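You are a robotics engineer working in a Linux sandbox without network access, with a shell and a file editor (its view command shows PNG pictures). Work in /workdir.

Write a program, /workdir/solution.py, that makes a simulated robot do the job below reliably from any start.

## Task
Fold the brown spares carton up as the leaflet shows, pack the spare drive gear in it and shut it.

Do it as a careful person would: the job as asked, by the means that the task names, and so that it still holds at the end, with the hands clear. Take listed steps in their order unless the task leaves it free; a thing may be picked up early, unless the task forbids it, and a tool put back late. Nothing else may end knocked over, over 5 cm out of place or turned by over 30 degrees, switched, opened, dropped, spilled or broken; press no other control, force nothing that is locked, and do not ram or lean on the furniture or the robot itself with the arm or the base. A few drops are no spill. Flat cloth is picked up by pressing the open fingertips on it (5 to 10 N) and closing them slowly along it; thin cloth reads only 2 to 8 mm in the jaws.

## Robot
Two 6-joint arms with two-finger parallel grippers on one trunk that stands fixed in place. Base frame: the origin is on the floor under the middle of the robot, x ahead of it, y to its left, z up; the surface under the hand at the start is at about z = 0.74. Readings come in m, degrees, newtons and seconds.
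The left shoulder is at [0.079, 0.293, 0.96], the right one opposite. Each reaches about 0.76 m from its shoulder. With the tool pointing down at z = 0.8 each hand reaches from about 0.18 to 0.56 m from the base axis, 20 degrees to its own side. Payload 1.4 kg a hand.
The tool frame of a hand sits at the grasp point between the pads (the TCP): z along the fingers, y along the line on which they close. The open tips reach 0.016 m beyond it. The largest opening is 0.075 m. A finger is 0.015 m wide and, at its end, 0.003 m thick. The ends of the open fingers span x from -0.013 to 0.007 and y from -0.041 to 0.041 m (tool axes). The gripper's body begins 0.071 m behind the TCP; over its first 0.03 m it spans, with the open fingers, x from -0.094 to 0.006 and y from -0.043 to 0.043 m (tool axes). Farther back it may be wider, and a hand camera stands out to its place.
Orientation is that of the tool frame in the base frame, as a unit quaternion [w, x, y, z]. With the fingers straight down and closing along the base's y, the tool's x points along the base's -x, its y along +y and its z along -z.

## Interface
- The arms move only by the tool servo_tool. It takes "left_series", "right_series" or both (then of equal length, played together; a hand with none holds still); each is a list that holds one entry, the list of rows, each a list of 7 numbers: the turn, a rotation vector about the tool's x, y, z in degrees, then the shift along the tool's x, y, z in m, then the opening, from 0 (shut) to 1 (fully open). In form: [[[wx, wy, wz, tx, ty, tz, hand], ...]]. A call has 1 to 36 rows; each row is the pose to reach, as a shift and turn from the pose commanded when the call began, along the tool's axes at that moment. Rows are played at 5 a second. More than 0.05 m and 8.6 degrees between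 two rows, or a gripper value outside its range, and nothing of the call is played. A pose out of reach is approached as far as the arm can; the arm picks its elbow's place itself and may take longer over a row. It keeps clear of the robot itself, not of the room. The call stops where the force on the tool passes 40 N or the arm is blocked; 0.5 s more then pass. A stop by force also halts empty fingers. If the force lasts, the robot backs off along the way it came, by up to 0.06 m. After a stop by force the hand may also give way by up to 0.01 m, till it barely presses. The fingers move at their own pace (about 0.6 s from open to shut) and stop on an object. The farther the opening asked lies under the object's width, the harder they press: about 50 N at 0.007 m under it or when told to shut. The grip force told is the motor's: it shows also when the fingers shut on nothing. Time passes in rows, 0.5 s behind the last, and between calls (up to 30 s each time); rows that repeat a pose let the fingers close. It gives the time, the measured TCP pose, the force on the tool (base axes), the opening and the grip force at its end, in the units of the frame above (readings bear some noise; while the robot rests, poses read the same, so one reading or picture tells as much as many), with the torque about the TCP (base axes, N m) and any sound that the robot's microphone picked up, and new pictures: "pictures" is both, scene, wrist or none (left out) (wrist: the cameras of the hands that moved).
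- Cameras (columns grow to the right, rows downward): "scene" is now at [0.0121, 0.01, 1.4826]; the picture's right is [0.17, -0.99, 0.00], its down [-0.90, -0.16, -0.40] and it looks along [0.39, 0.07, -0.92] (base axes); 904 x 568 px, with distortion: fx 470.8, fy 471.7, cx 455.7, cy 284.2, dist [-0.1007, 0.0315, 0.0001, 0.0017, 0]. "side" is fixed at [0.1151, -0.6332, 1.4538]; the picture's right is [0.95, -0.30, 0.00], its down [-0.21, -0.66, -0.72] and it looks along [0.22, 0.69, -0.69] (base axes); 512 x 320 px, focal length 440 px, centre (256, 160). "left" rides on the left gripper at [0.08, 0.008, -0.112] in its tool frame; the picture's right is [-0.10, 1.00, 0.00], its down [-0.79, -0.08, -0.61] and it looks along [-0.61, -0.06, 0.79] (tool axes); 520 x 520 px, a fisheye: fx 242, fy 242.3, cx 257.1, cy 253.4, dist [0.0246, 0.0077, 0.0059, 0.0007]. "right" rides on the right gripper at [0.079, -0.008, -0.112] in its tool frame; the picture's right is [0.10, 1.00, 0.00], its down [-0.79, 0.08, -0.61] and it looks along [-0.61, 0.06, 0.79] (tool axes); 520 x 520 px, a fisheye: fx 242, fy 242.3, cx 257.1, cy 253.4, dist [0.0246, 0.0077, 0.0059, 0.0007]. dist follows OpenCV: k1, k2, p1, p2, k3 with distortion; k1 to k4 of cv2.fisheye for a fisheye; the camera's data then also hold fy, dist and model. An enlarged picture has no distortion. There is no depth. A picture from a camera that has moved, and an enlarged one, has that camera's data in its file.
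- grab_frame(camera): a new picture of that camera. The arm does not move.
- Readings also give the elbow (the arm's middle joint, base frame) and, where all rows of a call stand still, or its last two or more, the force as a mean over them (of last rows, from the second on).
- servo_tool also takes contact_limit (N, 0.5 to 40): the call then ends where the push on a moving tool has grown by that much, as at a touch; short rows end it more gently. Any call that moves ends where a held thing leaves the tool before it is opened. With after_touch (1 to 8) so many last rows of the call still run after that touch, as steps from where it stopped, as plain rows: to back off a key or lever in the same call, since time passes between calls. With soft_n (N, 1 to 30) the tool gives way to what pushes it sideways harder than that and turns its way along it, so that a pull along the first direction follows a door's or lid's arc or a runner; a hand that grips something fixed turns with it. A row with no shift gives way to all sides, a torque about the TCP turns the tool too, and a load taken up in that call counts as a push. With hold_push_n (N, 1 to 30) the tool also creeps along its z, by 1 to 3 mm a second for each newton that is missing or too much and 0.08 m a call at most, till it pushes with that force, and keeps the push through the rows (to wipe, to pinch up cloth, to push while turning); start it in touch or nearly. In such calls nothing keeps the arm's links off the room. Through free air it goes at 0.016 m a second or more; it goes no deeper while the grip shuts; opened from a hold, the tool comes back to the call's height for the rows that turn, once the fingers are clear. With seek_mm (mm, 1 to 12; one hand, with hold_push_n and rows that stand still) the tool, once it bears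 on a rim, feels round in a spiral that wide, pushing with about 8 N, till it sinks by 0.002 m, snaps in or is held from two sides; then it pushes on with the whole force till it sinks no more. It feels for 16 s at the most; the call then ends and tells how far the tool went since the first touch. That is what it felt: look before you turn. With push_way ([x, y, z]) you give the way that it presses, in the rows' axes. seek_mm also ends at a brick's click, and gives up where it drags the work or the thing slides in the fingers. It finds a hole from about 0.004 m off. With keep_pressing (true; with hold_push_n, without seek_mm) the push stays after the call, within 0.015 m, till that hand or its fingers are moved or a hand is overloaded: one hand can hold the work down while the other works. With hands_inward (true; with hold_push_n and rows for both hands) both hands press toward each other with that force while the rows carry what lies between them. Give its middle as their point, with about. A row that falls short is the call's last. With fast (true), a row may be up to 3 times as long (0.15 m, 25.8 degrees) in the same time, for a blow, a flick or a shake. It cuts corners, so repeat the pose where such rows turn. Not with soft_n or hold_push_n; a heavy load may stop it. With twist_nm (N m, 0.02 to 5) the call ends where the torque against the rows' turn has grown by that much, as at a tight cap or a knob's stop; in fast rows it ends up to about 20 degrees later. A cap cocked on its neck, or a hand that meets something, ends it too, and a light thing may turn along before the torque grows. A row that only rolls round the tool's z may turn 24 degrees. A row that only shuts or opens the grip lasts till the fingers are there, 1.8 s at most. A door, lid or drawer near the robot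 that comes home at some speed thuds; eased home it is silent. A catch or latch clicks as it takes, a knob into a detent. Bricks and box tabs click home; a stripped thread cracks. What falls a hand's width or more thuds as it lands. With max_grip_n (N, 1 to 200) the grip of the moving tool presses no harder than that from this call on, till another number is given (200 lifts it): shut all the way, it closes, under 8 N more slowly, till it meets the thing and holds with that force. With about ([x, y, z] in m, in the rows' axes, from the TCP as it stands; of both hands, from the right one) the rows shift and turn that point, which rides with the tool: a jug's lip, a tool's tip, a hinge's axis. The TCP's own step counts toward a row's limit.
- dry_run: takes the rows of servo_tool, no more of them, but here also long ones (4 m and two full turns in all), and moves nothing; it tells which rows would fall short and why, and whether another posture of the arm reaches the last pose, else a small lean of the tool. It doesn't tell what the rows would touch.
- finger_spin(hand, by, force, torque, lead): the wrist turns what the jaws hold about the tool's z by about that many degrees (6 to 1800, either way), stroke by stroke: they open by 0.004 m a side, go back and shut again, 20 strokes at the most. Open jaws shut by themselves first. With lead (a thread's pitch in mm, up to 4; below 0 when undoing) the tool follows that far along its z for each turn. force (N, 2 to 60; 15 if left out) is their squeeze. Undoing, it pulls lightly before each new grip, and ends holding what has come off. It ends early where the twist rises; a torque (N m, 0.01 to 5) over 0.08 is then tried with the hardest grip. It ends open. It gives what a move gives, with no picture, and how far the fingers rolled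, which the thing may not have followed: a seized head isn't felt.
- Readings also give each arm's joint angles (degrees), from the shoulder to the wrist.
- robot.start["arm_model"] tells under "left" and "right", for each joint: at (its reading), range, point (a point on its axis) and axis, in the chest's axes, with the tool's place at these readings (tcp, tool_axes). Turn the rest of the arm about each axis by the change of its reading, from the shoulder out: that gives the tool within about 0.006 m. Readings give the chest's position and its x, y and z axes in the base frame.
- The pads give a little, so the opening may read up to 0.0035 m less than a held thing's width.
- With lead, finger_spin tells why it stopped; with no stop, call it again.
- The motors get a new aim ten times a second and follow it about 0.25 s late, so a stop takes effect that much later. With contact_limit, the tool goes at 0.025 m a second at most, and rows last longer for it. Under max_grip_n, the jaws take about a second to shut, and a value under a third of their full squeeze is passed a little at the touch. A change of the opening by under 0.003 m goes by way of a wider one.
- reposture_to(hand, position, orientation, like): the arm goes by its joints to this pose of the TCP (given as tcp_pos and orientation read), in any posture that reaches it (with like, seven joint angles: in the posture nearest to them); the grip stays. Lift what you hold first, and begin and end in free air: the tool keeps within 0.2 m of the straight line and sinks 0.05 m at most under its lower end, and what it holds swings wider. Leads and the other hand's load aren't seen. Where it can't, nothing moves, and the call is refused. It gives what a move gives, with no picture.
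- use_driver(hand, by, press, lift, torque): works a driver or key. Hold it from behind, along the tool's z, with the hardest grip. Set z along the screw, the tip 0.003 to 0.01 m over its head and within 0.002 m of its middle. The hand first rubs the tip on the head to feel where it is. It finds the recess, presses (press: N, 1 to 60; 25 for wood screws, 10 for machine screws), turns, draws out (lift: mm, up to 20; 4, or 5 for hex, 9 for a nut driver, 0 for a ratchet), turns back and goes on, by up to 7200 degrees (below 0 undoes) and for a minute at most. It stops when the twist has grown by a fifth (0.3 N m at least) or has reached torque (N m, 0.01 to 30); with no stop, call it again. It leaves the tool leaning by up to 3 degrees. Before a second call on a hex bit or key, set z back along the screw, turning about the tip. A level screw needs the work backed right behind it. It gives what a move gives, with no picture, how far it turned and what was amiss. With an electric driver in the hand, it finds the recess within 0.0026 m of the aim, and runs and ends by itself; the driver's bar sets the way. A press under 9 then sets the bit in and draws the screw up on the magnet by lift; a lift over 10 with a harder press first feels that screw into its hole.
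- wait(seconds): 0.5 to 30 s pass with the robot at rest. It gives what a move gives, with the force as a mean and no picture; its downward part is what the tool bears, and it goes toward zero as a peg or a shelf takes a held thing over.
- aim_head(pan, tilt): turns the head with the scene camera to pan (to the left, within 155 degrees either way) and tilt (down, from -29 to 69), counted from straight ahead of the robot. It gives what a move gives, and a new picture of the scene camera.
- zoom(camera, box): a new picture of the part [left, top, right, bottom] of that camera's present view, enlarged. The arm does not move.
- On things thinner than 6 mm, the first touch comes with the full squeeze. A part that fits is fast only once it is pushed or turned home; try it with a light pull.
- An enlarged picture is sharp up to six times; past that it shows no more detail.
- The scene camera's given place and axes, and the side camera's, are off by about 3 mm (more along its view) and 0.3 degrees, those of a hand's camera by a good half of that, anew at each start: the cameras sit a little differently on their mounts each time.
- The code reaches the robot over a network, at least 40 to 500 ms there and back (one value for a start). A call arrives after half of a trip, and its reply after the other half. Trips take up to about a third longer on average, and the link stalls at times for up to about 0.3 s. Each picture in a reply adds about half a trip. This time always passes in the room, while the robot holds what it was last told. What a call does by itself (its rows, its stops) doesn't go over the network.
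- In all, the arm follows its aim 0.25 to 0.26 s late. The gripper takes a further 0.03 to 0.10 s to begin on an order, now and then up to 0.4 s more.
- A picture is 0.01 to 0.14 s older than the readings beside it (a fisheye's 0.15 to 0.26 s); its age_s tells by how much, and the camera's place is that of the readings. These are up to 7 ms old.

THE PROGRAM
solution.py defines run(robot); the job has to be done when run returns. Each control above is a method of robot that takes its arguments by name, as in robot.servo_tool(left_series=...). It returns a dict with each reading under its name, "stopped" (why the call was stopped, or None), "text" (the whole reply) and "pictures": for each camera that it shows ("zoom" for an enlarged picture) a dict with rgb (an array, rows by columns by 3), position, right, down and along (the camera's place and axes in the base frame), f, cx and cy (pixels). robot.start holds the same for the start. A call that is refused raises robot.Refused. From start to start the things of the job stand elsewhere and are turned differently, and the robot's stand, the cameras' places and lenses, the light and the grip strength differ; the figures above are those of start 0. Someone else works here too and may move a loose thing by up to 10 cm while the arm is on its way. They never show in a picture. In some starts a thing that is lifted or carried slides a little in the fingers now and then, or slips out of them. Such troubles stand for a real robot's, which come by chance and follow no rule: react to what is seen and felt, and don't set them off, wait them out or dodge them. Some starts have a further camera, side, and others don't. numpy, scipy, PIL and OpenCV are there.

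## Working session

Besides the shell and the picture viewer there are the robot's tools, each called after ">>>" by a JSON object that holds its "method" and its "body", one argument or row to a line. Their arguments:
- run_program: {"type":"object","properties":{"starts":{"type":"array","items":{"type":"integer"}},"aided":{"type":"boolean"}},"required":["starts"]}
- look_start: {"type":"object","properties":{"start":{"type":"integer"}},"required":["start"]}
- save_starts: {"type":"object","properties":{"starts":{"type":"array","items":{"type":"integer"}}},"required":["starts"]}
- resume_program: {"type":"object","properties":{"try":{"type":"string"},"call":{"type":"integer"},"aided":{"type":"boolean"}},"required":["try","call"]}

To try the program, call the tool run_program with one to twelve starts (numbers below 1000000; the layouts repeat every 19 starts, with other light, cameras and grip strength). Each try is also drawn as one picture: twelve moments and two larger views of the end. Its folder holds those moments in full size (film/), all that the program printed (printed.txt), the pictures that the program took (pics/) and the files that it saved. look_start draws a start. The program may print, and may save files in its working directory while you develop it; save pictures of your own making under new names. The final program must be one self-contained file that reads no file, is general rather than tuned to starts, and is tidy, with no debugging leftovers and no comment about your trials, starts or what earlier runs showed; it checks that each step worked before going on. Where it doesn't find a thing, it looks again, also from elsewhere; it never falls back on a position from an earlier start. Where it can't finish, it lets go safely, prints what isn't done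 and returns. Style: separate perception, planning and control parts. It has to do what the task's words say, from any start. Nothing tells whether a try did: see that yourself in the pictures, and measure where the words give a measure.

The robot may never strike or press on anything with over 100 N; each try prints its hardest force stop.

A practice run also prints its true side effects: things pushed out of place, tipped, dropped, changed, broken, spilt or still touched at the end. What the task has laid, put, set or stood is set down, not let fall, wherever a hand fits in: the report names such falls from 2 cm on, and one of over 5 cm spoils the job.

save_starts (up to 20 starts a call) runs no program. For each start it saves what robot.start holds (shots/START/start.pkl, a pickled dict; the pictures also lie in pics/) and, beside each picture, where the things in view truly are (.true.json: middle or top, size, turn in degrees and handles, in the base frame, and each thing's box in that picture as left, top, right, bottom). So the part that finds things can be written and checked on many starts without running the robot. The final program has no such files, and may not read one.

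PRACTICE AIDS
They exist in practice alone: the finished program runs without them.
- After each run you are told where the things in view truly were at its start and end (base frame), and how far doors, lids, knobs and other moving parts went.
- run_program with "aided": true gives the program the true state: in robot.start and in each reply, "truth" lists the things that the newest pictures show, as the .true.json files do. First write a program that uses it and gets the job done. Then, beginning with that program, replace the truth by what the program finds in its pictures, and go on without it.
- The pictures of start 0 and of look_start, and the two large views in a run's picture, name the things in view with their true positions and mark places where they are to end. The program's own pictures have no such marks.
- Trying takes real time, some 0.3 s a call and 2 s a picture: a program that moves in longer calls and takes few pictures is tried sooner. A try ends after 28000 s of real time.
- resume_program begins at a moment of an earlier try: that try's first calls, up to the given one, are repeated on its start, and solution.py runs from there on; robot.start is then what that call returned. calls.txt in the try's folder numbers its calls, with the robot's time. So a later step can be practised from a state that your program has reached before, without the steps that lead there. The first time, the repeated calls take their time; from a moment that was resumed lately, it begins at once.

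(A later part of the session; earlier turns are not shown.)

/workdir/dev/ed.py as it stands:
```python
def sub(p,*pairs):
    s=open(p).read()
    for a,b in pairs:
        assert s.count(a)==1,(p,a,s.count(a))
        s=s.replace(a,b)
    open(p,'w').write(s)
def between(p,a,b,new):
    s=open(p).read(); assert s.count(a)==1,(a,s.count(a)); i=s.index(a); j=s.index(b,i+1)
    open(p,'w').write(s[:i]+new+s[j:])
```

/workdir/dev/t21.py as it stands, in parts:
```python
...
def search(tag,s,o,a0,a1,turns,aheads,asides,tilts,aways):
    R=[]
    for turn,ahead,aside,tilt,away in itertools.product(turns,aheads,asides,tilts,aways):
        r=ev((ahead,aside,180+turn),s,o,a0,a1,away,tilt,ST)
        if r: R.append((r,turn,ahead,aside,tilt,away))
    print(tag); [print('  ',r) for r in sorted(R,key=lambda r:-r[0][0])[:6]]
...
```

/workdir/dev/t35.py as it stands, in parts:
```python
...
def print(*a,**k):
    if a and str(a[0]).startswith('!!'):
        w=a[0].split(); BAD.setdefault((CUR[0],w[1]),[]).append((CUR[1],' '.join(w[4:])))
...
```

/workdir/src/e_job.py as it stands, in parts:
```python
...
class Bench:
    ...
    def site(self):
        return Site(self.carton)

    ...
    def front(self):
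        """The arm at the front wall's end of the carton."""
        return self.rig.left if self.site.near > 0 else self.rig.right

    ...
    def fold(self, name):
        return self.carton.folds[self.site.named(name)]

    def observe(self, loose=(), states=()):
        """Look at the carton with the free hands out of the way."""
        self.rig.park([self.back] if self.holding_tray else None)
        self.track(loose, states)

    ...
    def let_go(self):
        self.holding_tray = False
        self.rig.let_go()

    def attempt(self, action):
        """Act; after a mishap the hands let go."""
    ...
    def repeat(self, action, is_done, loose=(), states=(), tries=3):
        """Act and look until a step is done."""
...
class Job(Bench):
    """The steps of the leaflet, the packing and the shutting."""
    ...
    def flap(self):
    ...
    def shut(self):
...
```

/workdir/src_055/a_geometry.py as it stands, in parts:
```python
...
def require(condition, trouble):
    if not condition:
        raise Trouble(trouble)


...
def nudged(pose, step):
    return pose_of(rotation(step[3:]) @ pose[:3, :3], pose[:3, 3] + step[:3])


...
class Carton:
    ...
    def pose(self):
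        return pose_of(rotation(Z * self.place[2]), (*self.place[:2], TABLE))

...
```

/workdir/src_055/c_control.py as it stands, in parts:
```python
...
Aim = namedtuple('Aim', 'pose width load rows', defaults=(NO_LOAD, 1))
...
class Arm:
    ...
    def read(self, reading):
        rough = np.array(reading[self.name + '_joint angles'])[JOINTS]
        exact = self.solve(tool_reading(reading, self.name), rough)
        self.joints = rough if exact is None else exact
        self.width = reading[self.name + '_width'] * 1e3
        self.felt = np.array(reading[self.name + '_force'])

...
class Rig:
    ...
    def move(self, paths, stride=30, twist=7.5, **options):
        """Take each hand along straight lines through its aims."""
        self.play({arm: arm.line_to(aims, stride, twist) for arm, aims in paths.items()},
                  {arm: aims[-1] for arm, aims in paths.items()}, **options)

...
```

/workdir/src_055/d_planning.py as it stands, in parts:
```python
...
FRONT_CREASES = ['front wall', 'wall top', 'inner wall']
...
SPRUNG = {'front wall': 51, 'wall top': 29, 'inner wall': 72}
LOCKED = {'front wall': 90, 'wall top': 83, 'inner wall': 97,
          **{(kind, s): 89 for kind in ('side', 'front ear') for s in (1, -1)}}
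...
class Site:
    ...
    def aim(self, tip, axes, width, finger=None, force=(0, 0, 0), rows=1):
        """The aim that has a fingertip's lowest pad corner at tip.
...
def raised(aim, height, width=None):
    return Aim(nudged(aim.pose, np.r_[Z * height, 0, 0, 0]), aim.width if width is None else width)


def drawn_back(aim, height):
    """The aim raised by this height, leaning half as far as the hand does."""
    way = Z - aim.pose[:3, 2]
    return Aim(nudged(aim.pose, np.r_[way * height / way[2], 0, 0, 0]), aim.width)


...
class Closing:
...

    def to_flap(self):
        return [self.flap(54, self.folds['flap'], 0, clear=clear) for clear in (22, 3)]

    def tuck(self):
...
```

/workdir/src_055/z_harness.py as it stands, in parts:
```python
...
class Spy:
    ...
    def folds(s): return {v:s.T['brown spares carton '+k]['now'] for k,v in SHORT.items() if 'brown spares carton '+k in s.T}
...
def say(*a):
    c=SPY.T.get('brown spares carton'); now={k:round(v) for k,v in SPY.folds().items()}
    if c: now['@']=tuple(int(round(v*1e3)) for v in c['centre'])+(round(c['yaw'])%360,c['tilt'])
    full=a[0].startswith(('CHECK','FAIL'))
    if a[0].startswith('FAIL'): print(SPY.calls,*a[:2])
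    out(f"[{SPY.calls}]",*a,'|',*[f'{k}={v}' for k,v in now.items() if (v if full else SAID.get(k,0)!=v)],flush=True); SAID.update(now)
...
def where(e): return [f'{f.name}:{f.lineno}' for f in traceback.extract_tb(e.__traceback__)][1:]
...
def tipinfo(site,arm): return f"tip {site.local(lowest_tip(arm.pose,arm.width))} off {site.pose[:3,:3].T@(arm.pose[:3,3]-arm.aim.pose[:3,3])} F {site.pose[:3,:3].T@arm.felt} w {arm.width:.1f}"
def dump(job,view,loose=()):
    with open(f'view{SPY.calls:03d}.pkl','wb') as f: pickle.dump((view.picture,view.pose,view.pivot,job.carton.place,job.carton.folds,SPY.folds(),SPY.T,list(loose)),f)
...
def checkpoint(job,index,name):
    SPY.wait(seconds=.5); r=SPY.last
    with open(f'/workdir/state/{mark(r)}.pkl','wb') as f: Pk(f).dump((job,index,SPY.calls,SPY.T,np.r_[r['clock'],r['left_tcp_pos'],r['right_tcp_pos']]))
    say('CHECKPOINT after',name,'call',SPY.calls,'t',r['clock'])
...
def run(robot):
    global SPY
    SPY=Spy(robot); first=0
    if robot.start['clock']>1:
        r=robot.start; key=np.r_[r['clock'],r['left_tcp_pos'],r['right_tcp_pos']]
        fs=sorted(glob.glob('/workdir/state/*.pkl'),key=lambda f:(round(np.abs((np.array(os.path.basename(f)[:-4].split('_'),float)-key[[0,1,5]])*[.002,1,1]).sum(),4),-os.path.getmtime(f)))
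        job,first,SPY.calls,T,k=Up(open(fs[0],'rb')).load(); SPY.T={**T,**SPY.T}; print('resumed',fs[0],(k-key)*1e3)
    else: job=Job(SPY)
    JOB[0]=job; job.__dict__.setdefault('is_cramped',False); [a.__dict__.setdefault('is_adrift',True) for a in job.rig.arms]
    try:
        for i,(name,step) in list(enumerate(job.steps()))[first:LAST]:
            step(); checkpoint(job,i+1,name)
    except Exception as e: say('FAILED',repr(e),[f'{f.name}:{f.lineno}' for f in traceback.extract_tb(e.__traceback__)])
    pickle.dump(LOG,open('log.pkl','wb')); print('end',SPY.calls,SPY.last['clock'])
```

```bash
cd /workdir; cat src/e_job.py
```

```text
# =================================================================== the job

class Bench:
    """The rig with what is known of the carton, and the ways to see, place and hold it."""

    def __init__(self, robot):
        self.rig = Rig(robot)
        self.carton = Carton((340, 0, 180))
        self.sightings, self.places = [], []
        self.holding_tray = self.is_cramped = False

    @property
    def site(self):
        return Site(self.carton)

    @property
    def front(self):
        """The arm at the front wall's end of the carton."""
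        return self.rig.left if self.site.near > 0 else self.rig.right

    @property
    def back(self):
        """The arm at the lid's end of the carton."""
        return self.rig.right if self.site.near > 0 else self.rig.left

    def fold(self, name):
        return self.carton.folds[self.site.named(name)]

    def observe(self, loose=(), states=()):
        """Look at the carton with the free hands out of the way."""
        self.rig.park([self.back] if self.holding_tray else None)
        self.track(loose, states)

    def track(self, loose=(), states=()):
        """See the carton anew: it may be in one of these states now, and the loose creases may have turned."""
        loose = [self.site.named(name) for name in loose]
        guesses = [self.carton] + [self.carton.copy(state) for state in states]

        def best_of(cartons):
            view = self.rig.look_closely(carried(cartons[0].pose, Y * 40), 560)
            dump(self, view, loose)
            return max((track_carton(carton, view, loose) for carton in cartons), key=lambda match: match.score)

        def elsewhere(view):
            found = [find_carton(guess, view, guess.place[2] + np.arange(-60, 61, 3)) for guess in guesses]
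            return [carton for carton in found if carton] or None

        best = best_of(guesses)
        if best.share < .6 or np.abs(best.carton.place - self.carton.place).max() > 20:
            best = max(best, best_of(self.rig.seek(elsewhere, 'the carton')), key=lambda match: match.share)
        require(best.share > .3, 'the carton cannot be made out')
        self.carton = best.carton
        say('seen', self.carton.place, round(best.share, 2), seen_folds(self, loose))

    def has_moved(self):
        found = find_carton(self.carton, self.rig.look(), self.carton.place[2] + np.arange(-30, 31, 3))
        say('moved?', found and found.place - self.carton.place)
        return found is not None and np.abs(found.place - self.carton.place).max() > 9

    def sight(self, observer, view, reading, reach):
        """Where this picture shows its camera to be, for the calibration."""
        fit = fit_carton(self.carton.copy(), [view], (0, 0, 0), reach=reach)
        if sum(fit.found.values()) < 60:
            return []
        spread = np.linalg.inv(fit.information[3:, 3:] + np.diag(view.doubt ** -2)) + np.diag(observer.SCATTER ** 2)
        camera = np.linalg.inv(self.carton.pose) @ view.pose
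        weight = np.linalg.cholesky(np.linalg.inv(spread)).T
        return [Sighting(observer, reading, camera, weight, len(self.places))]

    def calibrate(self, postures):
        """Look at the flat blank from these postures and learn the arms' errors from it."""
        rig = self.rig
        seen = self.sight(rig.head, rig.scene_view(rig.scene, (6, .6)), camera_pose(rig.scene), 5)
        for aims in postures:
            rig.swing(aims, settle=1, pictures='wrist')
            for arm in aims:
                rig.check_mount(arm)
                seen += self.sight(arm, rig.hand_view(arm, (12, 5)), arm.joints, 12 if self.sightings else 30)
        rig.park()
        if self.has_moved() or not all(any(one.observer is arm for one in seen) for arm in rig.arms):
            raise Trouble('the hands have not seen the blank lie still')
        self.sightings += seen
        self.places = calibrate([*rig.arms, rig.head], self.sightings, self.places + [self.carton.place])
        self.carton.place = self.places[-1].copy()
        for arm in rig.arms:
            arm.aim = Aim(arm.true_pose(arm.commanded), arm.aim.width)
        say('calibrated', len(seen), self.carton.place)

    def slide(self, goal):
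        """Press the fingertips of both hands lightly on the blank and drag it."""
        rig = self.rig
        places, plan = drag_plan(self.carton.place, goal, (self.front, self.back))

        def touches(i, press=0.0, height=0.0, pull=False):
            aims = {}
            for arm, (spot, stances) in plan.items():
                way = np.subtract(*(carried(Site(Carton(places[j])).pose, (*spot, 0)) for j in (-1, 0)))[:2]
                aim = drag_aim(places[i], spot, stances[i], press, pull * way / max(np.linalg.norm(way), 8))
                aims[arm] = raised(aim, height) if height else aim
            return aims

        def follow(*steps):
            rig.move({arm: [aims[arm] for aims in steps] for arm in plan}, stride=14)

        rig.swing(touches(0, 0, 85))
        follow(touches(0, 0, 25))
        require(not self.has_moved(), 'the blank has been moved')
        rig.feel_for(touches(0))
        follow(touches(0, 6), *[touches(i, 6, 0, True) for i in range(len(places))], touches(-1, 5))
        follow(touches(-1), touches(-1, 0, 30), touches(-1, 0, 85))
        self.carton.place += .88 * (places[-1] - places[0])

    def hold(self, arm, spot, axes, force, width=0, height=CARD, above=85):
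        """Press the fingertips on the carton."""
        def pressing(share):
            return self.site.aim((*spot, height + SINK * share * force[2]), axes, width, None,
                                 np.multiply(force, (share > .9, share > .9, share)), 2 if share else 1)

        self.rig.swing({arm: drawn_back(pressing(0), above)})
        self.rig.move({arm: [raised(pressing(0), 6), pressing(0), pressing(.6), pressing(1)]}, settle=1)

    def take_tray(self):
        if not self.holding_tray:
            rig, arm = self.rig, self.front
            rig.swing({arm: wall_grip(self.site, 45, 90)})
            rig.move({arm: [wall_grip(self.site, 45), wall_grip(self.site, 0)]}, settle=4, max_grip_n=35)
            say('tray', tipinfo(self.site, arm))
            if not 5 < arm.width < 14:
                raise Trouble('the front wall is not between the fingers')
            rig.move({arm: [wall_grip(self.site, 0, 28)]})
            self.holding_tray = True

    def carry(self, ahead, aside, turn, height):
        """Move the carton by its front wall, gripped so high: aside towards the front hand, turned as in the site."""
        self.rig.park([self.back])
        before = self.site
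        goal = Carton((ahead, aside * before.near, 90 + (90 + turn) * before.near), self.carton.folds)
        path = [wall_grip(site, 0, height + lift) for site, lift in ((before, 1.5), (Site(goal), 1.5), (Site(goal), -2))]
        self.rig.move({self.front: path}, stride=12, twist=4)
        self.carton = goal

    def shift_tray(self, ahead, aside, turn):
        self.take_tray()
        self.carry(ahead, aside, turn, 30)
        self.observe(LID_CREASES)

    def release_tray(self):
        if self.holding_tray:
            self.holding_tray = False
            held = self.front.aim
            self.rig.move({self.front: [raised(held, 1, 30)._replace(rows=4), raised(held, 62, 30)]})

    def let_go(self):
        self.holding_tray = False
        self.rig.let_go()

    def attempt(self, action):
        """Act; after a mishap the hands let go."""
        try:
            action()
        except Trouble as trouble:
            say('TROUBLE', trouble, where(trouble))
            self.is_cramped = isinstance(trouble, OutOfReach)
            self.let_go()

    def repeat(self, action, is_done, loose=(), states=(), tries=3):
        """Act and look until a step is done."""
        for _ in range(tries):
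            if is_done():
                return True
            self.attempt(action)
            self.observe(loose, states)
        return is_done()


class Job(Bench):
    """The steps of the leaflet, the packing and the shutting."""

    def __init__(self, robot):
        super().__init__(robot)
        self.packed = False

    def steps(self):
        return [('finding the blank', self.survey),
                ('laying the blank ready', self.arrange),
                ('raising the far side', lambda: self.raise_side(-1)),
                ('raising the near side', lambda: self.raise_side(1)),
                ('folding the front ears in', lambda: self.fold_ears(-1)),
                ('folding the back ears in', lambda: self.fold_ears(1)),
                ('raising the front wall and rolling it over', self.front_wall),
                ('raising the back wall', self.back_wall),
                ('folding the wings in', self.wings),
                ('folding the flap in', self.flap),
                ('packing the gear', self.pack),
                ('shutting the lid', self.shut)]

    # ------------------------------------------------------ the flat blank

    def survey(self):
        self.rig.park()
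        self.rig.turn_head(0)
        self.carton = self.rig.seek(lambda view: find_carton(self.carton, view, range(0, 360, 3)), 'the carton')
        require(self.repeat(lambda: self.calibrate(first_postures(self.carton, self.rig.arms)),
                            lambda: len(self.places) > 0), 'the hands cannot see the blank')

    def bring_to(self, ahead, slack=7):
        """Slide the carton until it lies squarely in front of the robot, so far ahead."""
        goal = np.array([ahead, 0, 90 + 90 * self.site.near])
        slack, self.is_cramped = 4 if self.is_cramped else slack, False

        def is_there(share=1.0):
            miss = self.carton.place - goal
            return np.all(np.abs((*miss[:2], wrapped(miss[2]))) < share * np.array([slack, slack + 9, 2 + slack / 5]))

        def slide():
            self.clear_gear()
            self.slide(goal)

        require(self.repeat(slide, is_there, tries=7) or is_there(2), 'the carton does not slide into place')

    def arrange(self):
        self.clear_gear()
        self.bring_to(300)

        def calibrate():
            self.rig.look()
            self.calibrate(work_postures(self.site, self.front, self.back))

        require(self.repeat(calibrate, lambda: len(self.places) > 1), 'the hands cannot see the blank')

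    # ------------------------------------------------------------- creases

    def let_set(self, name, angle):
        """Keep a crease bent while the card sets, and note how far it will spring back."""
        self.rig.wait(7)
        self.carton.folds[self.site.named(name)] = rest = .63 * angle - 5
        return rest

    def pinch(self, name, arm, hinge, length, is_early, **style):
        rig, rest = self.rig, self.fold(name)
        pinch = Pinch(self.site, hinge, length * cos_sin(rest)[0], **style)
        rig.swing({arm: raised(pinch.touching(), 85)})
        rig.feel_for({arm: pinch.touching()})
        rig.move({arm: [pinch.pressing()]})
        rig.move({arm: pinch.shut(pinch.span, [pinch.LEVEL])}, max_grip_n=13 if rest < 5 else 10, settle=4)
        say('shut', round(arm.width, 1), round(pinch.span, 1), arm.felt)
        beyond = pinch.span - 1 - arm.width
        if is_early and (beyond > 4 or (beyond < -5 and rest < 5)):
            arm.correct(self.site.pose[:3, :3] @ hinge.way * np.clip(.7 * beyond, -4, 4))
            raise Trouble('the fingers have missed the crease')
        rig.move({arm: pinch.shut(arm.width, np.linspace(3, 31, 5))}, settle=20)
        say('tilted', round(arm.width, 1), arm.felt)
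        rig.move({arm: pinch.release(31, arm.width)})
        self.carton.folds[self.site.named(name)] = max(rest, 0) / 2 + 14

    def break_crease(self, name, arm, hinge, length, ahead=None, **style):
        """Pinch a panel up from the table until it stays raised enough to get a finger under it."""
        tries = count()

        def pinch():
            if ahead:
                self.bring_to(ahead, slack=12)
            self.pinch(name, arm, hinge, length, next(tries) < 2, **style)

        self.repeat(pinch, lambda: self.fold(name) > 16.5, [name], tries=9)
        require(self.fold(name) > 12, 'a panel does not come up from the table')

    def turn_panel(self, arm, clamp, top, away=60):
        """Take a panel by its edge, bend it to top, let it set and bring it back to where it rests."""
        rig, start = self.rig, self.fold(clamp.name)
        rig.swing({arm: clamp.at(start, 50, away)})
        self.clamp(arm, clamp.at(start, 50))
        rig.move({arm: clamp.turn(start, top)})
        say('turned', tipinfo(self.site, arm))
        rest = self.let_set(clamp.name, top)
        rig.move({arm: clamp.turn(top, rest) + [clamp.at(rest, 30)._replace(rows=3), clamp.at(rest, 30, away)]})

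    def clamp(self, arm, aim, grip=18):
        self.rig.move({arm: [aim, aim._replace(width=0)]}, settle=4, max_grip_n=grip)
        say('clamped', tipinfo(self.site, arm))
        require(1 < arm.width < 5, 'a panel is not where the fingers shut')

    # ------------------------------------------------------ sides and ears

    def scoop_side(self, s):
        rig, worker, holder, rest = self.rig, self.front, self.back, self.fold(('side', s))
        scoop = Scoop(self.site, Hinge((s * 76.5, -33, CARD / 2), s * X), 55, 175, attitude(-90, (3 * s, -12)))
        rig.swing({worker: raised(scoop.ready(rest), 85)})
        if s < 0:
            self.hold(holder, (30, 48), attitude(-60, (5, 25)), (-4, 0, -25))
        else:
            self.hold(holder, (-10, 48), attitude(0, (10, 28)), (4, 0, -25))
        rig.move({worker: [scoop.ready(rest)]})
        rig.move({worker: scoop.bend(rest, 155)})
        say('bent', tipinfo(self.site, worker))
        self.let_set(('side', s), 142)
        rig.move({worker: scoop.release(155)})
        rig.withdraw(holder)

    def raise_side(self, s):
        side = ('side', s)
        ahead, along, press = (365, 10, 20) if s > 0 else (300, -20, 23)
        hinge = Hinge((s * 76.5, along, CARD / 2), s * X)
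        planned = Site(Carton((ahead, 0, 90 + 90 * self.site.near)))
        ahead += room_lacking(self.front, Pinch(planned, hinge, 55, -90, press=press).pressing())

        def raise_it():
            self.break_crease(side, self.front, hinge, 55, ahead, camera=-90, press=press)
            self.bring_to(ahead, slack=25)
            self.scoop_side(s)

        self.bring_to(ahead)
        self.repeat(raise_it, lambda: self.fold(side) > 79, [side, ('front ear', s), ('back ear', s)])
        require(self.fold(side) > 72, 'the side does not stay up')

    def fold_ears(self, end):
        worker, holder = (self.front, self.back) if end < 0 else (self.back, self.front)
        ears = {s: ('front ear' if end < 0 else 'back ear', s) for s in (-1, 1)}

        def fold_them():
            self.bring_to(340, slack=12)
            self.hold(holder, (0, 185 if end < 0 else -152), attitude(end * 60, (-14.3, -end * 23.8)), (0, 0, -22), 60)
            for s, ear in ears.items():
                if s > 0 and self.fold(ear) < 20:
                    self.turn_panel(worker, ear_clamp(self.site, s, end, True), 55)
                if self.fold(ear) < 76:
                    self.turn_panel(worker, ear_clamp(self.site, s, end, s < 0), 146)
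            self.rig.withdraw(holder)

        def least():
            return min(map(self.fold, ears.values()))

        self.repeat(fold_them, lambda: least() >= 76, [('side', -1), ('side', 1), *ears.values()], tries=4)
        require(least() > 60, 'an ear does not stay in')

    # ---------------------------------------------------------- front wall

    def roll_front_wall(self):
        """Raise the front wall, roll the inner wall over the ears and press its tabs into their slots."""
        rig, worker, holder = self.rig, self.front, self.back
        if self.fold('front wall') < 8:
            if self.fold('inner wall') < 8:
                self.bring_to(344, slack=12)
            self.break_crease('inner wall', worker, Hinge((10, -123.4, CARD / 2), -Y), 52, camera=0, behind=1)
        self.hold(holder, (8, 12), attitude(28, (10, 35)), (0, 0, -17))
        say('held', tipinfo(self.site, holder))
        self.track()
        roll, folds = Roll(self.site), {name: self.fold(name) for name in FRONT_CREASES}
        is_rolled = folds['wall top'] + folds['inner wall'] > 65
        path = roll.from_sprung(folds['front wall']) if is_rolled else roll.from_flat(folds)
        rig.swing({worker: raised(path[0], 70)})
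        rig.move({worker: path[:1]}, max_grip_n=45)
        rig.move({worker: path[1:]})
        say('stood', tipinfo(self.site, worker))
        try:
            rig.work(worker, roll.down(45 if is_rolled else 70))
            require(5 < worker.width < 14, 'the inner wall has not come down')
            rig.withdraw(holder)
            self.press_tabs()
        finally:
            rig.open_wide(worker)

    def press_tabs(self):
        """One hand keeps the inner wall down and leans aside, the other presses on the wall's top."""
        rig, worker, presser, clicks = self.rig, self.front, self.back, self.rig.clicks
        self.carry(352, -68, -5, 24)
        rig.move({worker: [wall_grip(self.site, 0, 22)]}, max_grip_n=6)
        rig.move({worker: [wall_grip(self.site, 0, 19, 49)]}, settle=1)
        try:
            for inward, force in ((2, 29), (5, 31), (-2, 31), (2, 33), (7, 33), (0, 33)):
                wall = self.site.local(worker.pose[:3, 3])[1]
                self.hold(presser, (-57, wall + inward), attitude(72, (0, 2)), (0, 0, -force), height=59.5, above=35)
                rig.wait(2)
                say('pressed', round(wall, 1), tipinfo(self.site, presser), rig.clicks)
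                rig.withdraw(presser, 33)
                if rig.clicks > clicks:
                    break
        except Trouble:
            rig.leave(presser)
            raise
        finally:
            rig.park([presser])
        rig.move({worker: [wall_grip(self.site, 0, 21)]})
        self.carry(345, -15, 0, 22)

    def seat_front_wall(self):
        """Press the flat fingertips across the front wall's top, so that it lies level."""
        self.hold(self.front, (0, -55.5), attitude(-90), (0, 0, -27), height=58.5)
        self.rig.wait(5)
        say('seating', tipinfo(self.site, self.front), self.rig.clicks)
        self.rig.withdraw(self.front, 50)

    def front_wall(self):
        for _ in range(6):
            self.attempt(self.roll_front_wall)
            self.observe(FRONT_CREASES, (SPRUNG, LOCKED))
            if self.fold('front wall') > 85:
                break
        require(self.fold('front wall') > 85, 'the tabs do not click home')
        self.attempt(self.seat_front_wall)
        self.observe()

    # ------------------------------------------------- back wall and lid

    def lift_back_wall(self):
        rig, worker = self.rig, self.back
        if self.fold('back wall') < 8:
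            self.release_tray()
            self.break_crease('flap', worker, Hinge((10, 229.6, CARD / 2), Y), 45.7, camera=0)
        push, folds = Push(self.site, 1), {name: self.fold(name) for name in LID_CREASES[:3]}
        path = push.lift('back wall', 'flap', folds, 1.8, {'flap': 5, 'lid': 9})
        path.append(push.under('flap', {'back wall': 90, 'lid': 17, 'flap': folds['flap'] + 7}, 14, 35, 2))
        rig.swing({worker: raised(path[0], 80)})
        self.take_tray()
        rig.move({worker: path[:1]})
        rig.move({worker: path[1:]})
        say('lifted', tipinfo(self.site, worker))
        self.let_set('back wall', 82)
        rig.move({worker: push.ease_off('back wall', 'flap', {**folds, 'lid': 3})})

    def back_wall(self):
        self.repeat(self.lift_back_wall, lambda: self.fold('back wall') > 35, LID_CREASES[:3])
        require(self.fold('back wall') > 25, 'the back wall does not come up')

    def fold_wing(self, s):
        """The far wing goes over in one grip; for the near one the hand has to turn round half way."""
        outward = s > 0 and self.fold(('wing', s)) < 40
        self.shift_tray(*((345, 70, -15) if s < 0 else (360, 70, 22) if outward else (380, 70, 0)))
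        slope = {name: self.fold(name) for name in LID_CREASES[:2]}
        self.turn_panel(self.back, wing_clamp(self.site, s, slope, outward), 100 if outward else 152, 75)

    def wings(self):
        for s in (-1, 1):
            self.repeat(lambda: self.fold_wing(s), lambda: self.fold(('wing', s)) > 83, LID_CREASES, tries=4)
            require(self.fold(('wing', s)) > 76, 'a wing does not stay in')

    def fold_flap(self):
        self.shift_tray(318, 50, 27)
        rig, arm = self.rig, self.back
        wall, lid, start = map(self.fold, LID_CREASES[:3])
        low, top = 22 - lid, 112

        def at(slope, angle, width=0, out=0):
            return flap_clamp(self.site, {'back wall': slope, 'lid': lid}).at(angle, width, out)

        rig.swing({arm: at(wall, start, 50, 60)})
        self.clamp(arm, at(wall, start, 50), 25)
        rig.move({arm: [at(*angles) for angles in np.linspace((wall, start), (low, top), 14)]})
        rest = self.let_set('flap', top)
        rig.move({arm: [at(*angles) for angles in np.linspace((low, top), (wall, rest), 7)]
                  + [at(wall, rest, 30)._replace(rows=3), at(wall, rest, 30, 50)]})

    def flap(self):
        self.repeat(self.fold_flap, lambda: self.fold('flap') > 55, LID_CREASES)
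        require(self.fold('flap') > 45, 'the flap does not stay in')

        def set_down():
            self.shift_tray(340, 20 * (self.site.near > 0), 0)
            self.release_tray()

        def is_square():
            return not self.holding_tray and abs(wrapped(2 * self.carton.place[2])) < 16

        self.repeat(set_down, is_square, LID_CREASES)

    # ---------------------------------------------------------------- gear

    def find_gear(self):
        self.rig.park()
        return self.rig.seek(lambda view: search_gear(view, (150, 690), (-480, 480)), 'the gear')

    def move_gear(self, spot, goal, floor):
        """Take the gear by its hub and set it down at the goal, so high over the table."""
        rig = self.rig
        arm = rig.left if spot[1] > -60 else rig.right
        for _ in range(4):
            bearing, lean, _ = gear_plan(arm, self.carton, spot, goal)
            rig.swing({arm: gear_aim(spot, 90, bearing, lean, 55)})
            rig.move({arm: [gear_aim(spot, 50, bearing, lean, 55)]}, settle=2, pictures='wrist')
            seen = search_gear(rig.hand_view(arm), *np.add.outer(spot, (-130, 130)), step=1)
            say('gear near', spot, seen, round(bearing), lean, gear_truth())
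            require(seen is not None, 'the gear is not under the hand')
            moved, spot = np.linalg.norm(seen - spot), seen
            if moved < 15:
                break
            rig.move({arm: [raised(arm.aim, 40)]})
        bearing, lean, path = gear_plan(arm, self.carton, spot, goal)
        rig.move({arm: [gear_aim(spot, height, bearing, lean, 48) for height in (35, 0)]}, settle=1, stride=15)
        rig.move({arm: [gear_aim(spot, 0, bearing, lean, 0)]}, settle=4, max_grip_n=60)
        say('gripped', arm.width, arm.felt, gear_truth())
        require(abs(arm.width - HUB) < 5, 'the gear is not between the fingers')
        try:
            rig.move({arm: path + [gear_aim(goal, floor + height, 180, lean, 0) for height in (6, -1)]},
                     settle=2, stride=20)
        except Trouble:
            if abs(arm.width - HUB) < 5:
                rig.lower(arm)
            raise
        say('carried', arm.width, arm.felt, gear_truth())
        require(abs(arm.width - HUB) < 5, 'the gear has left the fingers')
        rig.move({arm: [gear_aim(goal, floor - 1, 180, lean, 46)._replace(rows=4), gear_aim(goal, 90, 180, lean, 46)]})
        say('set', gear_truth())

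    def clear_gear(self):
        """Set the gear aside if it stands in the way of the folding."""
        def set_aside():
            self.move_gear(self.find_gear(), free_spot(self.rig.scene_view(self.rig.scene)), 0)

        require(self.repeat(set_aside, lambda: not is_in_the_way(self.find_gear()), tries=5),
                'the gear cannot be set aside')

    def is_gear_inside(self):
        middle = self.carton.place[:2]
        view = self.rig.look_closely(np.r_[middle, TABLE], 400)
        spot = search_gear(view, *np.add.outer(middle, (-75, 75)), CARD)
        return spot is not None and np.all(np.abs(self.site.local(np.r_[spot, 0])[:2]) < (40, 25))

    def pack(self):
        def put_in():
            self.packed = False
            self.move_gear(self.find_gear(), carried(self.carton.pose, Y * 3)[:2], CARD)
            self.packed = True

        self.repeat(put_in, lambda: self.packed and self.is_gear_inside(), LID_CREASES, tries=5)
        require(self.is_gear_inside(), 'the gear is not in the carton')

    # ------------------------------------------------------------ shutting

    def close_lid(self):
        rig, front, back = self.rig, self.front, self.back
        closing = Closing(self.site, self.carton.folds)
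        path = closing.wall_up()
        rig.swing({back: raised(path[0], 80)})
        self.hold(front, (10, -58), attitude(0, (0, -45)), (0, 1, -14), height=58.1)
        rig.move({back: path[:2]})
        say('under', tipinfo(self.site, back))
        rig.move({back: path[2:]})
        say('wall up', tipinfo(self.site, back))
        rig.move({back: closing.wings_in()})
        say('wings in', tipinfo(self.site, back))
        require(back.lag[2] < 7, 'the wings do not go in')
        off = raised(front.aim, 3)
        rig.move({front: [off._replace(rows=2), drawn_back(off, 40)] + closing.to_flap()})
        for steering, pushing in closing.tuck():
            rig.move({front: [steering], back: [pushing]})
            say('tuck', tipinfo(self.site, back), tipinfo(self.site, front))
            require(back.lag[2] < 7, 'the flap does not go in')
        rig.move({front: [drawn_back(raised(front.aim, 2), 50)], back: closing.home()})
        say('home', tipinfo(self.site, back))
        require(back.lag[2] < 7, 'the lid does not go down')
        rig.wait(8)
        rig.withdraw(back, 50)
        say('back off')

    def shut(self):
        def is_shut():
            return all(self.fold(name) > 78 for name in LID_CREASES[:2])

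        def shut_it():
            self.close_lid()
            self.observe(LID_CREASES[:3], (AJAR, SHUT))
            if is_shut():
                self.carton.folds.update(SHUT)
                self.observe()
                self.seat_front_wall()

        require(self.repeat(shut_it, is_shut, LID_CREASES[:3], (AJAR, SHUT), tries=6), 'the lid does not stay shut')
```

```bash
cd /workdir; awk '/^class Push/{exit} {print}' src/d_planning.py
```

```text
# ================================================================== planning

TIP = 15.5
FRICTION = .45
FRONT_CREASES = ['front wall', 'wall top', 'inner wall']
LID_CREASES = ['back wall', 'lid', 'flap', ('wing', 1), ('wing', -1)]
SPRUNG = {'front wall': 51, 'wall top': 29, 'inner wall': 72}
LOCKED = {'front wall': 90, 'wall top': 83, 'inner wall': 97,
          **{(kind, s): 89 for kind in ('side', 'front ear') for s in (1, -1)}}
AJAR = {'back wall': 48, 'lid': 28, 'flap': 60}
SHUT = {'back wall': 88, 'lid': 91, 'flap': 87}


def attitude(camera, lean=(0, 0)):
    """A hand's axes: its camera towards this bearing, its wrist leaning so far to x and y."""
    up = unit(np.r_[np.tan(np.radians(lean)), 1])
    axis = np.cross(Z, up)
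    tilt = np.degrees(np.arccos(up[2])) / max(np.linalg.norm(axis), 1e-9)
    return rotation(axis * tilt) @ rotation(Z * camera) @ np.diag([1.0, -1, -1])


def looking(eye, target, bearing):
    """The pose of a camera at eye that looks at target, the picture's top towards bearing."""
    along = unit(target - eye)
    right = unit(np.cross(along, np.r_[cos_sin(bearing), 0]))
    return pose_of(np.c_[right, np.cross(along, right), along], eye)


class Site:
    """The carton's axes as the plans use them: x always towards the robot.

    With the lid on the robot's left these are mirrored, and the arms swap parts.
    """

    def __init__(self, carton):
        self.near = 1 if cos_sin(carton.place[2])[0] < 0 else -1
        self.pose = carton.pose @ np.diag([self.near, 1, 1, 1])

    def named(self, name):
        """The carton's name for a panel that is named by its side in the site."""
        return name if isinstance(name, str) else (name[0], name[1] * self.near)

    def hand(self, pose):
        return self.pose @ pose @ np.diag([1, self.near, 1, 1])

    def aim(self, tip, axes, width, finger=None, force=(0, 0, 0), rows=1):
        """The aim that has a fingertip's lowest pad corner at tip.

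        finger says to which side that finger lies; without it tip is between the two.
        """
        side = 0 if finger is None else np.sign(axes[:, 1] @ finger)
        corner = .5 - 5 * np.clip(axes[2, 0] / .1, -1, 1)
        pose = self.hand(pose_of(axes, tip - axes @ (corner, side * width / 2, TIP)))
        force = self.pose[:3, :3] @ force
        return Aim(pose, width, np.r_[force, np.cross(carried(self.pose, tip) - pose[:3, 3], force)], rows)

    def local(self, point):
        return carried(np.linalg.inv(self.pose), point)


def panel_pose(name, folds):
    """Where a panel is in the site's axes with these creases folded."""
    return Carton((0, 0, 0), {**dict.fromkeys(PANELS, 0), **folds}).panel_poses(np.eye(4))[name]


def raised(aim, height, width=None):
    return Aim(nudged(aim.pose, np.r_[Z * height, 0, 0, 0]), aim.width if width is None else width)


def drawn_back(aim, height):
    """The aim raised by this height, leaning half as far as the hand does."""
    way = Z - aim.pose[:3, 2]
    return Aim(nudged(aim.pose, np.r_[way * height / way[2], 0, 0, 0]), aim.width)


def ways_out(aim, side):
    """Aims that take the hand of this side up and out of the work, the gentlest first."""
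    up = raised(aim, 75)
    upright = 25 * np.cross(aim.pose[:3, 2], -Z)
    others = [np.r_[60 * side * Y - 30 * Z, 0, 0, 0], np.r_[0, 0, 0, upright], np.r_[40 * X, upright],
              np.r_[-40 * X, 0, 0, 0]]
    return [drawn_back(aim, 80), up] + [Aim(nudged(up.pose, step), aim.width) for step in others]


def lowest_tip(pose, width):
    corners = [(x, y * (width / 2 + thick), TIP) for x in (-4.5, 5.5) for y in (1, -1) for thick in (0, 2)]
    corners = carried(pose, corners)
    return corners[corners[:, 2].argmin()]


def parking(arm):
    axes = attitude(180 + 45 * arm.side, (0, 0))
    return Aim(pose_of(axes, (270, 430 * arm.side, TABLE + 170)), OPEN)


def towards_base(arm, point):
    way = arm.points[0] - point
    return np.degrees(np.arctan2(way[1], way[0]))


def hovering_aim(arm, place, turn, least_lean):
    """The most upright open hand at this place, leaning towards its base as far as needed."""
    bearing = towards_base(arm, place)
    for lean in np.arange(least_lean, 46, 5):
        aim = Aim(pose_of(attitude(bearing + turn, lean * np.array(cos_sin(bearing))), place), OPEN)
        if is_possible(arm, aim):
            return aim
    return None


def is_possible(arm, aim):
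    """Whether the arm reaches the aim at ease and clear of the robot's body."""
    joints = arm.joints_for(aim)
    return arm.margin(joints) > 5 and joints[2] > 30 and arm.nearest(joints, aim.width) > BODY


def room_lacking(arm, aim):
    """How much farther from the robot's body an aim would have to be."""
    joints = arm.joints_for(aim)
    return 0 if joints is None else max(0, BODY + 10 - arm.nearest(joints, aim.width))


def first_postures(carton, arms):
    """Two postures in which the hands' cameras see the blank, wherever it lies."""
    middle = carried(carton.pose, Y * 50)
    postures = []
    for turn, lean in ((70, 0), (-70, 15)):
        aims = {}
        for arm in arms:
            for away in range(140, 400, 40):
                tip = np.array([np.clip(middle[0], 300, 350), middle[1] + arm.side * away, TABLE + 120])
                aims[arm] = hovering_aim(arm, tip, turn * arm.side, lean)
                if aims[arm]:
                    break
        postures.append({arm: aim for arm, aim in aims.items() if aim})
    return postures


def work_postures(site, front, back):
    """Postures over the blank that are like those in which the hands will fold it."""
    return [{back: site.aim((x, y + 30, 90), attitude(camera - 15, lean), OPEN),
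             front: site.aim((x, -y, 90), attitude(15 - camera, np.multiply(lean, (1, -1))), OPEN)}
            for x, y, camera, lean in ((-30, 120, 145, (-10, 10)), (0, 130, 90, (0, 0)), (30, 110, 0, (5, 20)),
                                       (-60, 100, 90, (-12, 25)), (20, 120, -40, (-15, 15)))]


# Places on the blank's flat middle where the front and the back hand can drag it.
DRAG_SPOTS = [[(x, y) for y in ys for x in (0, 35, -35, -60)] for ys in ((-125, -75), (165, 135))]


def drag_aim(place, spot, stance, press=0.0, way=(0, 0)):
    """The aim that presses shut fingertips on the blank and pulls it this way against its friction."""
    site, (camera, *lean) = Site(Carton(place)), stance
    force = press * np.r_[FRICTION * site.pose[:2, :2].T @ way, -1]
    return site.aim((*spot, CARD - SINK * press), attitude(camera, lean), 0, None, force, 2)


def drag_plan(place, goal, arms):
    """How the front and the back arm drag the blank towards the goal: its places, the spots, the stances."""
    step = np.r_[goal[:2] - place[:2], wrapped(goal[2] - place[2])]
    travel = np.linalg.norm(step[:2]) + 3 * abs(step[2])
    leans = ((0, 0), (-12, 0), (10, 5), (-22, 0), (20, 10), (30, 20))

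    def stance_at(arm, at, spot, camera):
        options = [(camera, x, y * np.sign(spot[1])) for x, y in leans]
        return next((stance for stance in options if all(
            is_possible(arm, raised(drag_aim(at, spot, stance), height)) for height in (0, 85))), None)

    def part_of(arm, spots, places):
        for spot, camera in product(spots, (0, 180)):
            ends = [stance_at(arm, at, spot, camera) for at in (places[0], places[-1])]
            if all(ends):
                return spot, np.linspace(*ends, len(places))
        return None

    for length in min(1.1 * travel + 3, 220) * np.array([1, .6, .3]):
        places = np.linspace(place, place + step * length / travel, 2 + int(length / 50))
        plan = {arm: part_of(arm, spots, places) for arm, spots in zip(arms, DRAG_SPOTS)}
        if all(plan.values()):
            return places, plan
    raise Trouble('the blank lies where the hands cannot take it')


class Hinge:
    """A place along a crease, in the site's axes, for fingers that fold its panel."""

    def __init__(self, point, way, up=Z):
        self.point, self.way, self.up = np.array(point, float), way, up

    def axes(self, angle):
        """The way along the panel and the way that it is folded on, at this angle."""
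        cos, sin = cos_sin(angle)
        return cos * self.way + sin * self.up, cos * self.up - sin * self.way

    def outside(self, angle, radius, clear=0.0):
        along, onward = self.axes(angle)
        return self.point + along * radius - onward * (CARD / 2 + clear)


class Pinch:
    """One hand starts a fold on the table.

    One fingertip presses the card down behind the crease, the other pad takes the
    panel by its edge, and the hand tilts about the first.
    """

    CLEAR = 9
    LEVEL = -3.8

    def __init__(self, site, hinge, span, camera, behind=5, press=23):
        self.site, self.hinge, self.span = site, hinge, span + behind
        self.camera, self.behind, self.press = camera, behind, press

    def at(self, tilt, gap, press=0.0, rows=1):
        way = self.hinge.way
        axes = rotation(np.cross(way, Z) * tilt) @ attitude(self.camera)
        heel = self.hinge.point - way * (self.behind + 3) + Z * (CARD / 2 - SINK * press)
        return self.site.aim(heel, axes, gap + 6, -way, -Z * press, rows)._replace(width=gap)

    def touching(self):
        return self.at(-2.4, self.span + self.CLEAR)

    def pressing(self):
        return self.at(self.LEVEL, self.span + self.CLEAR, self.press, 3)

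    def shut(self, gap, tilts):
        return [self.at(tilt, gap, self.press)._replace(width=gap - 9) for tilt in tilts]

    def release(self, tilt, gap):
        return [self.at(tilt, gap + 3, 6, 2), raised(self.at(tilt, gap + self.CLEAR), 3),
                raised(self.at(tilt / 2, OPEN), 14), raised(self.touching(), 85, OPEN)]


class Scoop:
    """The stroke with which one pad takes a half-raised panel by its edge and bends it over."""

    def __init__(self, site, hinge, length, moment, axes, width=40):
        self.site, self.hinge, self.length, self.moment = site, hinge, length, moment
        self.axes, self.width = axes, width

    def at(self, angle, overlap, share=1.0, clear=0.0):
        """The pad reaches so far past the panel's edge; once the panel is upright, its tip bears on it."""
        along, onward = self.hinge.axes(angle)
        if angle < 90:
            tip = self.hinge.outside(angle, self.length) - Z * overlap + self.hinge.way * (clear - overlap / 20)
            force = self.moment / self.length * onward - np.interp(angle, (30, 70), (4, 0)) * along
        else:
            tip = self.hinge.outside(angle, self.length - overlap, clear)
            force = self.moment / (self.length - overlap) * onward
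        return self.site.aim(tip, self.axes, self.width, self.hinge.way, share * force)

    def overlap(self, rest):
        return min(18, self.length * cos_sin(rest)[1] - 3)

    def ready(self, rest):
        return self.at(rest, self.overlap(rest), 0, 10)

    def bend(self, rest, top):
        first = self.overlap(rest)
        angles = np.linspace(rest, top, round((top - rest) / 11))
        return ([self.at(rest, first, .3), self.at(rest, first)]
                + [self.at(angle, np.interp(angle, (55, 85), (first, 18))) for angle in angles])

    def release(self, top):
        path = [self.at(angle, 18, 0) for angle in np.linspace(top - 10, 55, 6)]
        return path + [raised(path[-1], 70)]


class Clamp:
    """A panel's edge between the pads; the hand turns with it and steadies the panel that it hangs on.

    On the flat blank the fingertips are at tip, the wrist lies towards back and the camera towards camera.
    """

    def __init__(self, site, name, folds, tip, back, camera):
        self.site, self.name, self.folds = site, name, folds
        self.back = np.r_[back, 0]
        across = np.cross(Z, self.back)
        across *= np.sign(across[:2] @ camera)
        self.pose = pose_of(np.c_[across, np.cross(across, self.back), -self.back],
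                            np.r_[tip, CARD / 2] + self.back * TIP)

    def at(self, angle, width, out=0.0):
        local = nudged(self.pose, np.r_[self.back * out, 0, 0, 0])
        return Aim(self.site.hand(panel_pose(self.name, {**self.folds, self.name: angle}) @ local), width)

    def turn(self, start, stop):
        return [self.at(angle, 0) for angle in np.linspace(start, stop, 2 + int(abs(stop - start) / 7.4))[1:]]


def ear_clamp(site, s, end, outward):
    """The grip on an ear's top edge, the hand's camera looking out along the ear or back along it."""
    cos, sin = cos_sin(15 if outward else 0)
    return Clamp(site, ('front ear' if end < 0 else 'back ear', s), {('side', s): 88},
                 (s * 109, end * (106 if outward else 101)), (s * cos, end * sin), (0, end if outward else -end))


def wing_clamp(site, s, folds, outward):
    """The grip on a wing's upper edge, the hand's camera looking out along the wing or back along it."""
    cos, sin = cos_sin(10 if s > 0 else 3)
    return Clamp(site, ('wing', s), folds, (s * 107, 192), (s * sin, cos), (s if outward else -s, 0))


def flap_clamp(site, folds):
    cos, sin = cos_sin(28)
    return Clamp(site, 'flap', folds, (20, 253), (sin, cos), (1, 0))


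def wall_grip(site, width, height=30.0, lean=0.0):
    """The grip on the finished front wall, by which the tray is held and moved."""
    return site.aim((10, -58.1, height), attitude(0, (lean, 0)), width)


def length_of(name):
    panel = PANELS[name]
    return (panel.outline @ panel.way[:2]).max() - panel.crease


def hinge_of(name, folds):
    panel = PANELS[name]
    pose = panel_pose(panel.parent, folds)
    return Hinge(carried(pose, Carton.crease(name)[0] + X * 10), pose[:3, :3] @ panel.way, pose[:3, 2])
```

```bash
cd /workdir; cat > /tmp/e1.py <<'EOF'
exec(open('/workdir/dev/ed.py').read())
sub('src/d_planning.py',
("""    def to_flap(self):
        return [self.flap(54, self.folds['flap'], 0, clear=clear) for clear in (22, 3)]
""",
"""    def to_flap(self, holding):
        \"\"\"From its hold on the front wall the hand goes wide round the flap's edge and comes down on its face.\"\"\"
        off = raised(holding, 3)
        over, on = (self.flap(54, self.folds['flap'], 0, clear=clear) for clear in (22, 3))
        wide = Aim(nudged(over.pose, np.r_[-40 * self.before.site.pose[:3, 1], 0, 0, 0]), 0)
        return [aim._replace(rows=rows) for aim, rows in ((off, 2), (drawn_back(off, 44), 4), (wide, 3), (over, 3), (on, 2))]
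"""))
sub('src/e_job.py',
("""        off = raised(front.aim, 3)
        rig.move({front: [off._replace(rows=2), drawn_back(off, 40)] + closing.to_flap()})
""",
"""        rig.move({front: closing.to_flap(front.aim)})
        say('at flap', tipinfo(self.site, front))
        require(np.linalg.norm(front.lag) < 8, 'the fingers have caught on the flap')
"""),
("""        for _ in range(6):
            self.attempt(self.roll_front_wall)
            self.observe(FRONT_CREASES, (SPRUNG, LOCKED))
            if self.fold('front wall') > 85:
                break
        require(self.fold('front wall') > 85, 'the tabs do not click home')
""",
"""        require(self.repeat(self.roll_front_wall, lambda: self.fold('front wall') > 85,
                            FRONT_CREASES, (SPRUNG, LOCKED), tries=6), 'the tabs do not click home')
"""))
EOF
python3 /tmp/e1.py; sed -n 1,60p src/a_geometry.py; grep -n '#' src/a_geometry.py src/b_perception.py | cut -c1-200; python3 -c "import pyflakes; print(pyflakes.__version__)"; python3 -c "import pycodestyle"; cat build.sh
```

```text
"""Fold a mailer carton up from its flat blank, pack a gear in it and shut it.

Lengths are in mm, angles in degrees, forces in N; poses are 4 x 4 matrices.
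The carton's own axes: origin under the middle of its floor, y towards the lid,
x across, z up.  The parts: geometry, perception, control, planning, the job.
"""
from collections import namedtuple
from contextlib import suppress
from itertools import count, product

import cv2
import numpy as np
from scipy.optimize import least_squares
from scipy.spatial.transform import Rotation

# ================================================================== geometry

X, Y, Z = np.eye(3)
TABLE = 740.0
CHEST_EDGE = 140.0, 960.0
CARD = 3.0
OPEN = 75.0
GEAR_HEIGHT, GEAR_RADIUS, HUB = 38.0, 29.5, 28.0


class Trouble(Exception):
    """A step of the job could not be done."""


class Slipped(Trouble):
    """What the fingers held has left them."""


class OutOfReach(Trouble):
    """A hand cannot get where it is needed."""


def require(condition, trouble):
    if not condition:
        raise Trouble(trouble)


def unit(vector):
    return vector / np.linalg.norm(vector, axis=-1, keepdims=True)


def cos_sin(angle):
    return np.cos(np.radians(angle)), np.sin(np.radians(angle))


def wrapped(angle):
    return (angle + 180) % 360 - 180


def rotation(vector):
    return cv2.Rodrigues(np.radians(np.asarray(vector, float)))[0]


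def rotation_vector(matrix):
    return Rotation.from_matrix(matrix).as_rotvec(degrees=True)
src/a_geometry.py:16:# ================================================================== geometry
src/b_perception.py:1:# ================================================================ perception
#!/bin/sh
cd /workdir; cat src/a_geometry.py src/b_perception.py src/c_control.py src/d_planning.py src/e_job.py src/z_harness.py src/zz_exp.py > solution.py; python -c "exec(open('solution.py').read())"Traceback (most recent call last):
  File "<string>", line 1, in <module>
    import pyflakes; print(pyflakes.__version__)
    ^^^^^^^^^^^^^^^
ModuleNotFoundError: No module named 'pyflakes'
Traceback (most recent call last):
  File "<string>", line 1, in <module>
    import pycodestyle
ModuleNotFoundError: No module named 'pycodestyle'
```

```bash
cd /workdir; cat > src/f_run.py <<'EOF'


def run(robot):
    job = Job(robot)
    steps = job.steps()
    for done, (_, step) in enumerate(steps):
        trouble = job.carry_out(step)
        if trouble:
            print(f'Stopped: {trouble}. Not done: ' + ', '.join(name for name, _ in steps[done:]) + '.')
            return
    print('The carton is folded, the gear is packed and the lid is shut.')
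EOF
cat > /tmp/e2.py <<'EOF'
exec(open('/workdir/dev/ed.py').read())
sub('src/e_job.py',
("""            self.observe(loose, states)
        return is_done()
""",
"""            self.observe(loose, states)
        return is_done()

    def carry_out(self, step):
        \"\"\"Do a step, and begin it afresh once if it fails; what stopped it in the end, or None.\"\"\"
        for _ in range(2):
            try:
                step()
                return None
            except (Trouble, ValueError, self.rig.robot.Refused) as trouble:
                say('STEP FAILED', repr(trouble), where(trouble))
                reason = trouble
                self.let_go()
                with suppress(Trouble):
                    self.observe()
        return reason
"""))
sub('src/z_harness.py',
("step(); checkpoint(job,i+1,name)","require(job.carry_out(step) is None,'step '+name); checkpoint(job,i+1,name)"))
EOF
python3 /tmp/e2.py
cat > final.py <<'EOF'
"""Builds the final solution.py (without the development harness) and lints it a little."""
import re, ast, builtins, sys
text = ''.join(open(f'/workdir/src/{n}.py').read() for n in 'a_geometry b_perception c_control d_planning e_job f_run'.split())
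lines = [l for l in text.split('\n') if not re.match(r'\s*(say|dump)\(.*\)\s*$', l)]
text = '\n'.join(lines)
tree = ast.parse(text)
for word in 'say( dump( tipinfo seen_folds gear_truth JOB truth open( where('.split():
    for i, l in enumerate(lines):
        if re.search(r'(?<![\w.])' + re.escape(word), l): print('LEFT', word, i + 1, l)
for i, l in enumerate(lines):
    if len(l) > 120: print('LONG', i + 1, len(l))
names = [n.id for n in ast.walk(tree) if isinstance(n, ast.Name) and isinstance(n.ctx, ast.Load)]
attrs = [n.attr for n in ast.walk(tree) if isinstance(n, ast.Attribute) and isinstance(n.ctx, ast.Load)]
for n in ast.walk(tree):
    if isinstance(n, (ast.FunctionDef, ast.ClassDef)) and n.name not in names + attrs and not n.name.startswith('__') and n.name != 'run': print('UNUSED', n.name)
    if isinstance(n, ast.FunctionDef):
        loads = {m.id for m in ast.walk(n) if isinstance(m, ast.Name) and isinstance(m.ctx, ast.Load)}
        stores = {m.id for m in ast.walk(n) if isinstance(m, ast.Name) and isinstance(m.ctx, ast.Store)} | {a.arg for a in n.args.args}
        if stores - loads - {'_', 'self'}: print('UNUSED VAR', n.name, stores - loads - {'_', 'self'})
    if isinstance(n, ast.Attribute) and isinstance(n.ctx, ast.Store) and n.attr not in attrs: print('UNUSED ATTR', n.attr)
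for n in tree.body:
    if isinstance(n, ast.Assign):
        for m in ast.walk(n.targets[0]):
            if isinstance(m, ast.Name) and m.id not in names: print('UNUSED CONST', m.id)
    if isinstance(n, (ast.Import, ast.ImportFrom)):
        for a in n.names:
            if (a.asname or a.name) not in names: print('UNUSED IMPORT', a.name)
g = {}; exec(text, g)
bound = {m.id for m in ast.walk(tree) if isinstance(m, ast.Name) and isinstance(m.ctx, ast.Store)} | {a.arg for a in ast.walk(tree) if isinstance(a, ast.arg)} | {m.name for m in ast.walk(tree) if isinstance(m, (ast.FunctionDef, ast.ExceptHandler))}
print('UNDEFINED', set(names) - bound - set(g) - set(dir(builtins)))
open(sys.argv[1] if len(sys.argv) > 1 else '/workdir/solution.py', 'w').write(text); print(len(lines), 'lines')
EOF
python3 final.py /tmp/final.py; ./build.sh; cat dev/t28.py | head -40
```

```text
LONG 1368 121
LONG 1403 125
LONG 1440 124
LONG 1591 121
UNUSED looking
UNUSED VAR under {'along'}
UNUSED CONST GEAR_RADIUS
UNDEFINED set()
2020 lines
exec(open('/workdir/dev/sim.py').read())
def tipinfo(*a): pass
def gear_truth(): pass
def seen_folds(*a): pass
VERB=len(sys.argv)>1
Rig.look_closely=Rig.hand_view=Rig.wait=Rig.look=Rig.scene_view=lambda *a:None
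G=[np.array([391,116.])]
Job.find_gear=lambda s:(s.rig.park(),G[0])[1]; search_gear=lambda *a,**k:G[0]; free_spot=lambda v:np.array([490,310.])
Job.is_gear_inside=lambda s:True; Job.has_moved=lambda s:False
def _obs(self,loose=(),states=()):
    if states: self.carton.folds.update(states[-1] if FIRST[0] else states[0]); FIRST[0]=True
Job.track=_obs; FIRST=[False]; Rig.anchor=lambda s,a:None
_mg=Job.move_gear
def mg(s,spot,goal,floor): _mg(s,spot,goal,floor); G[0]=goal
Job.move_gear=mg
def say(*a):
    if a[0]=='TROUBLE': print(*a)
def pl(self,rows,aims,**kw):
    fplay(self,rows,aims,**kw)
    f=[f.name for f in traceback.extract_stack()]
    for a in rows:
        if aims[a].width==0: a.width=29 if 'move_gear' in f else 2.5 if 'clamp' in f else 9
        if 'pinch' in f and 'max_grip_n' in kw: a.width=aims[a].width+8
    if 'press_tabs' in f and 'hold' in f: self.clicks+=1
Rig.play=pl
for yaw in (178,2):
  FIRST[0]=False; G[0]=np.array([391,116.]); job=JOB[0]=fake_job([300,0,yaw]); job.clear_gear()
  for name,step in job.steps()[2:]:
    print(yaw,name); step()
```

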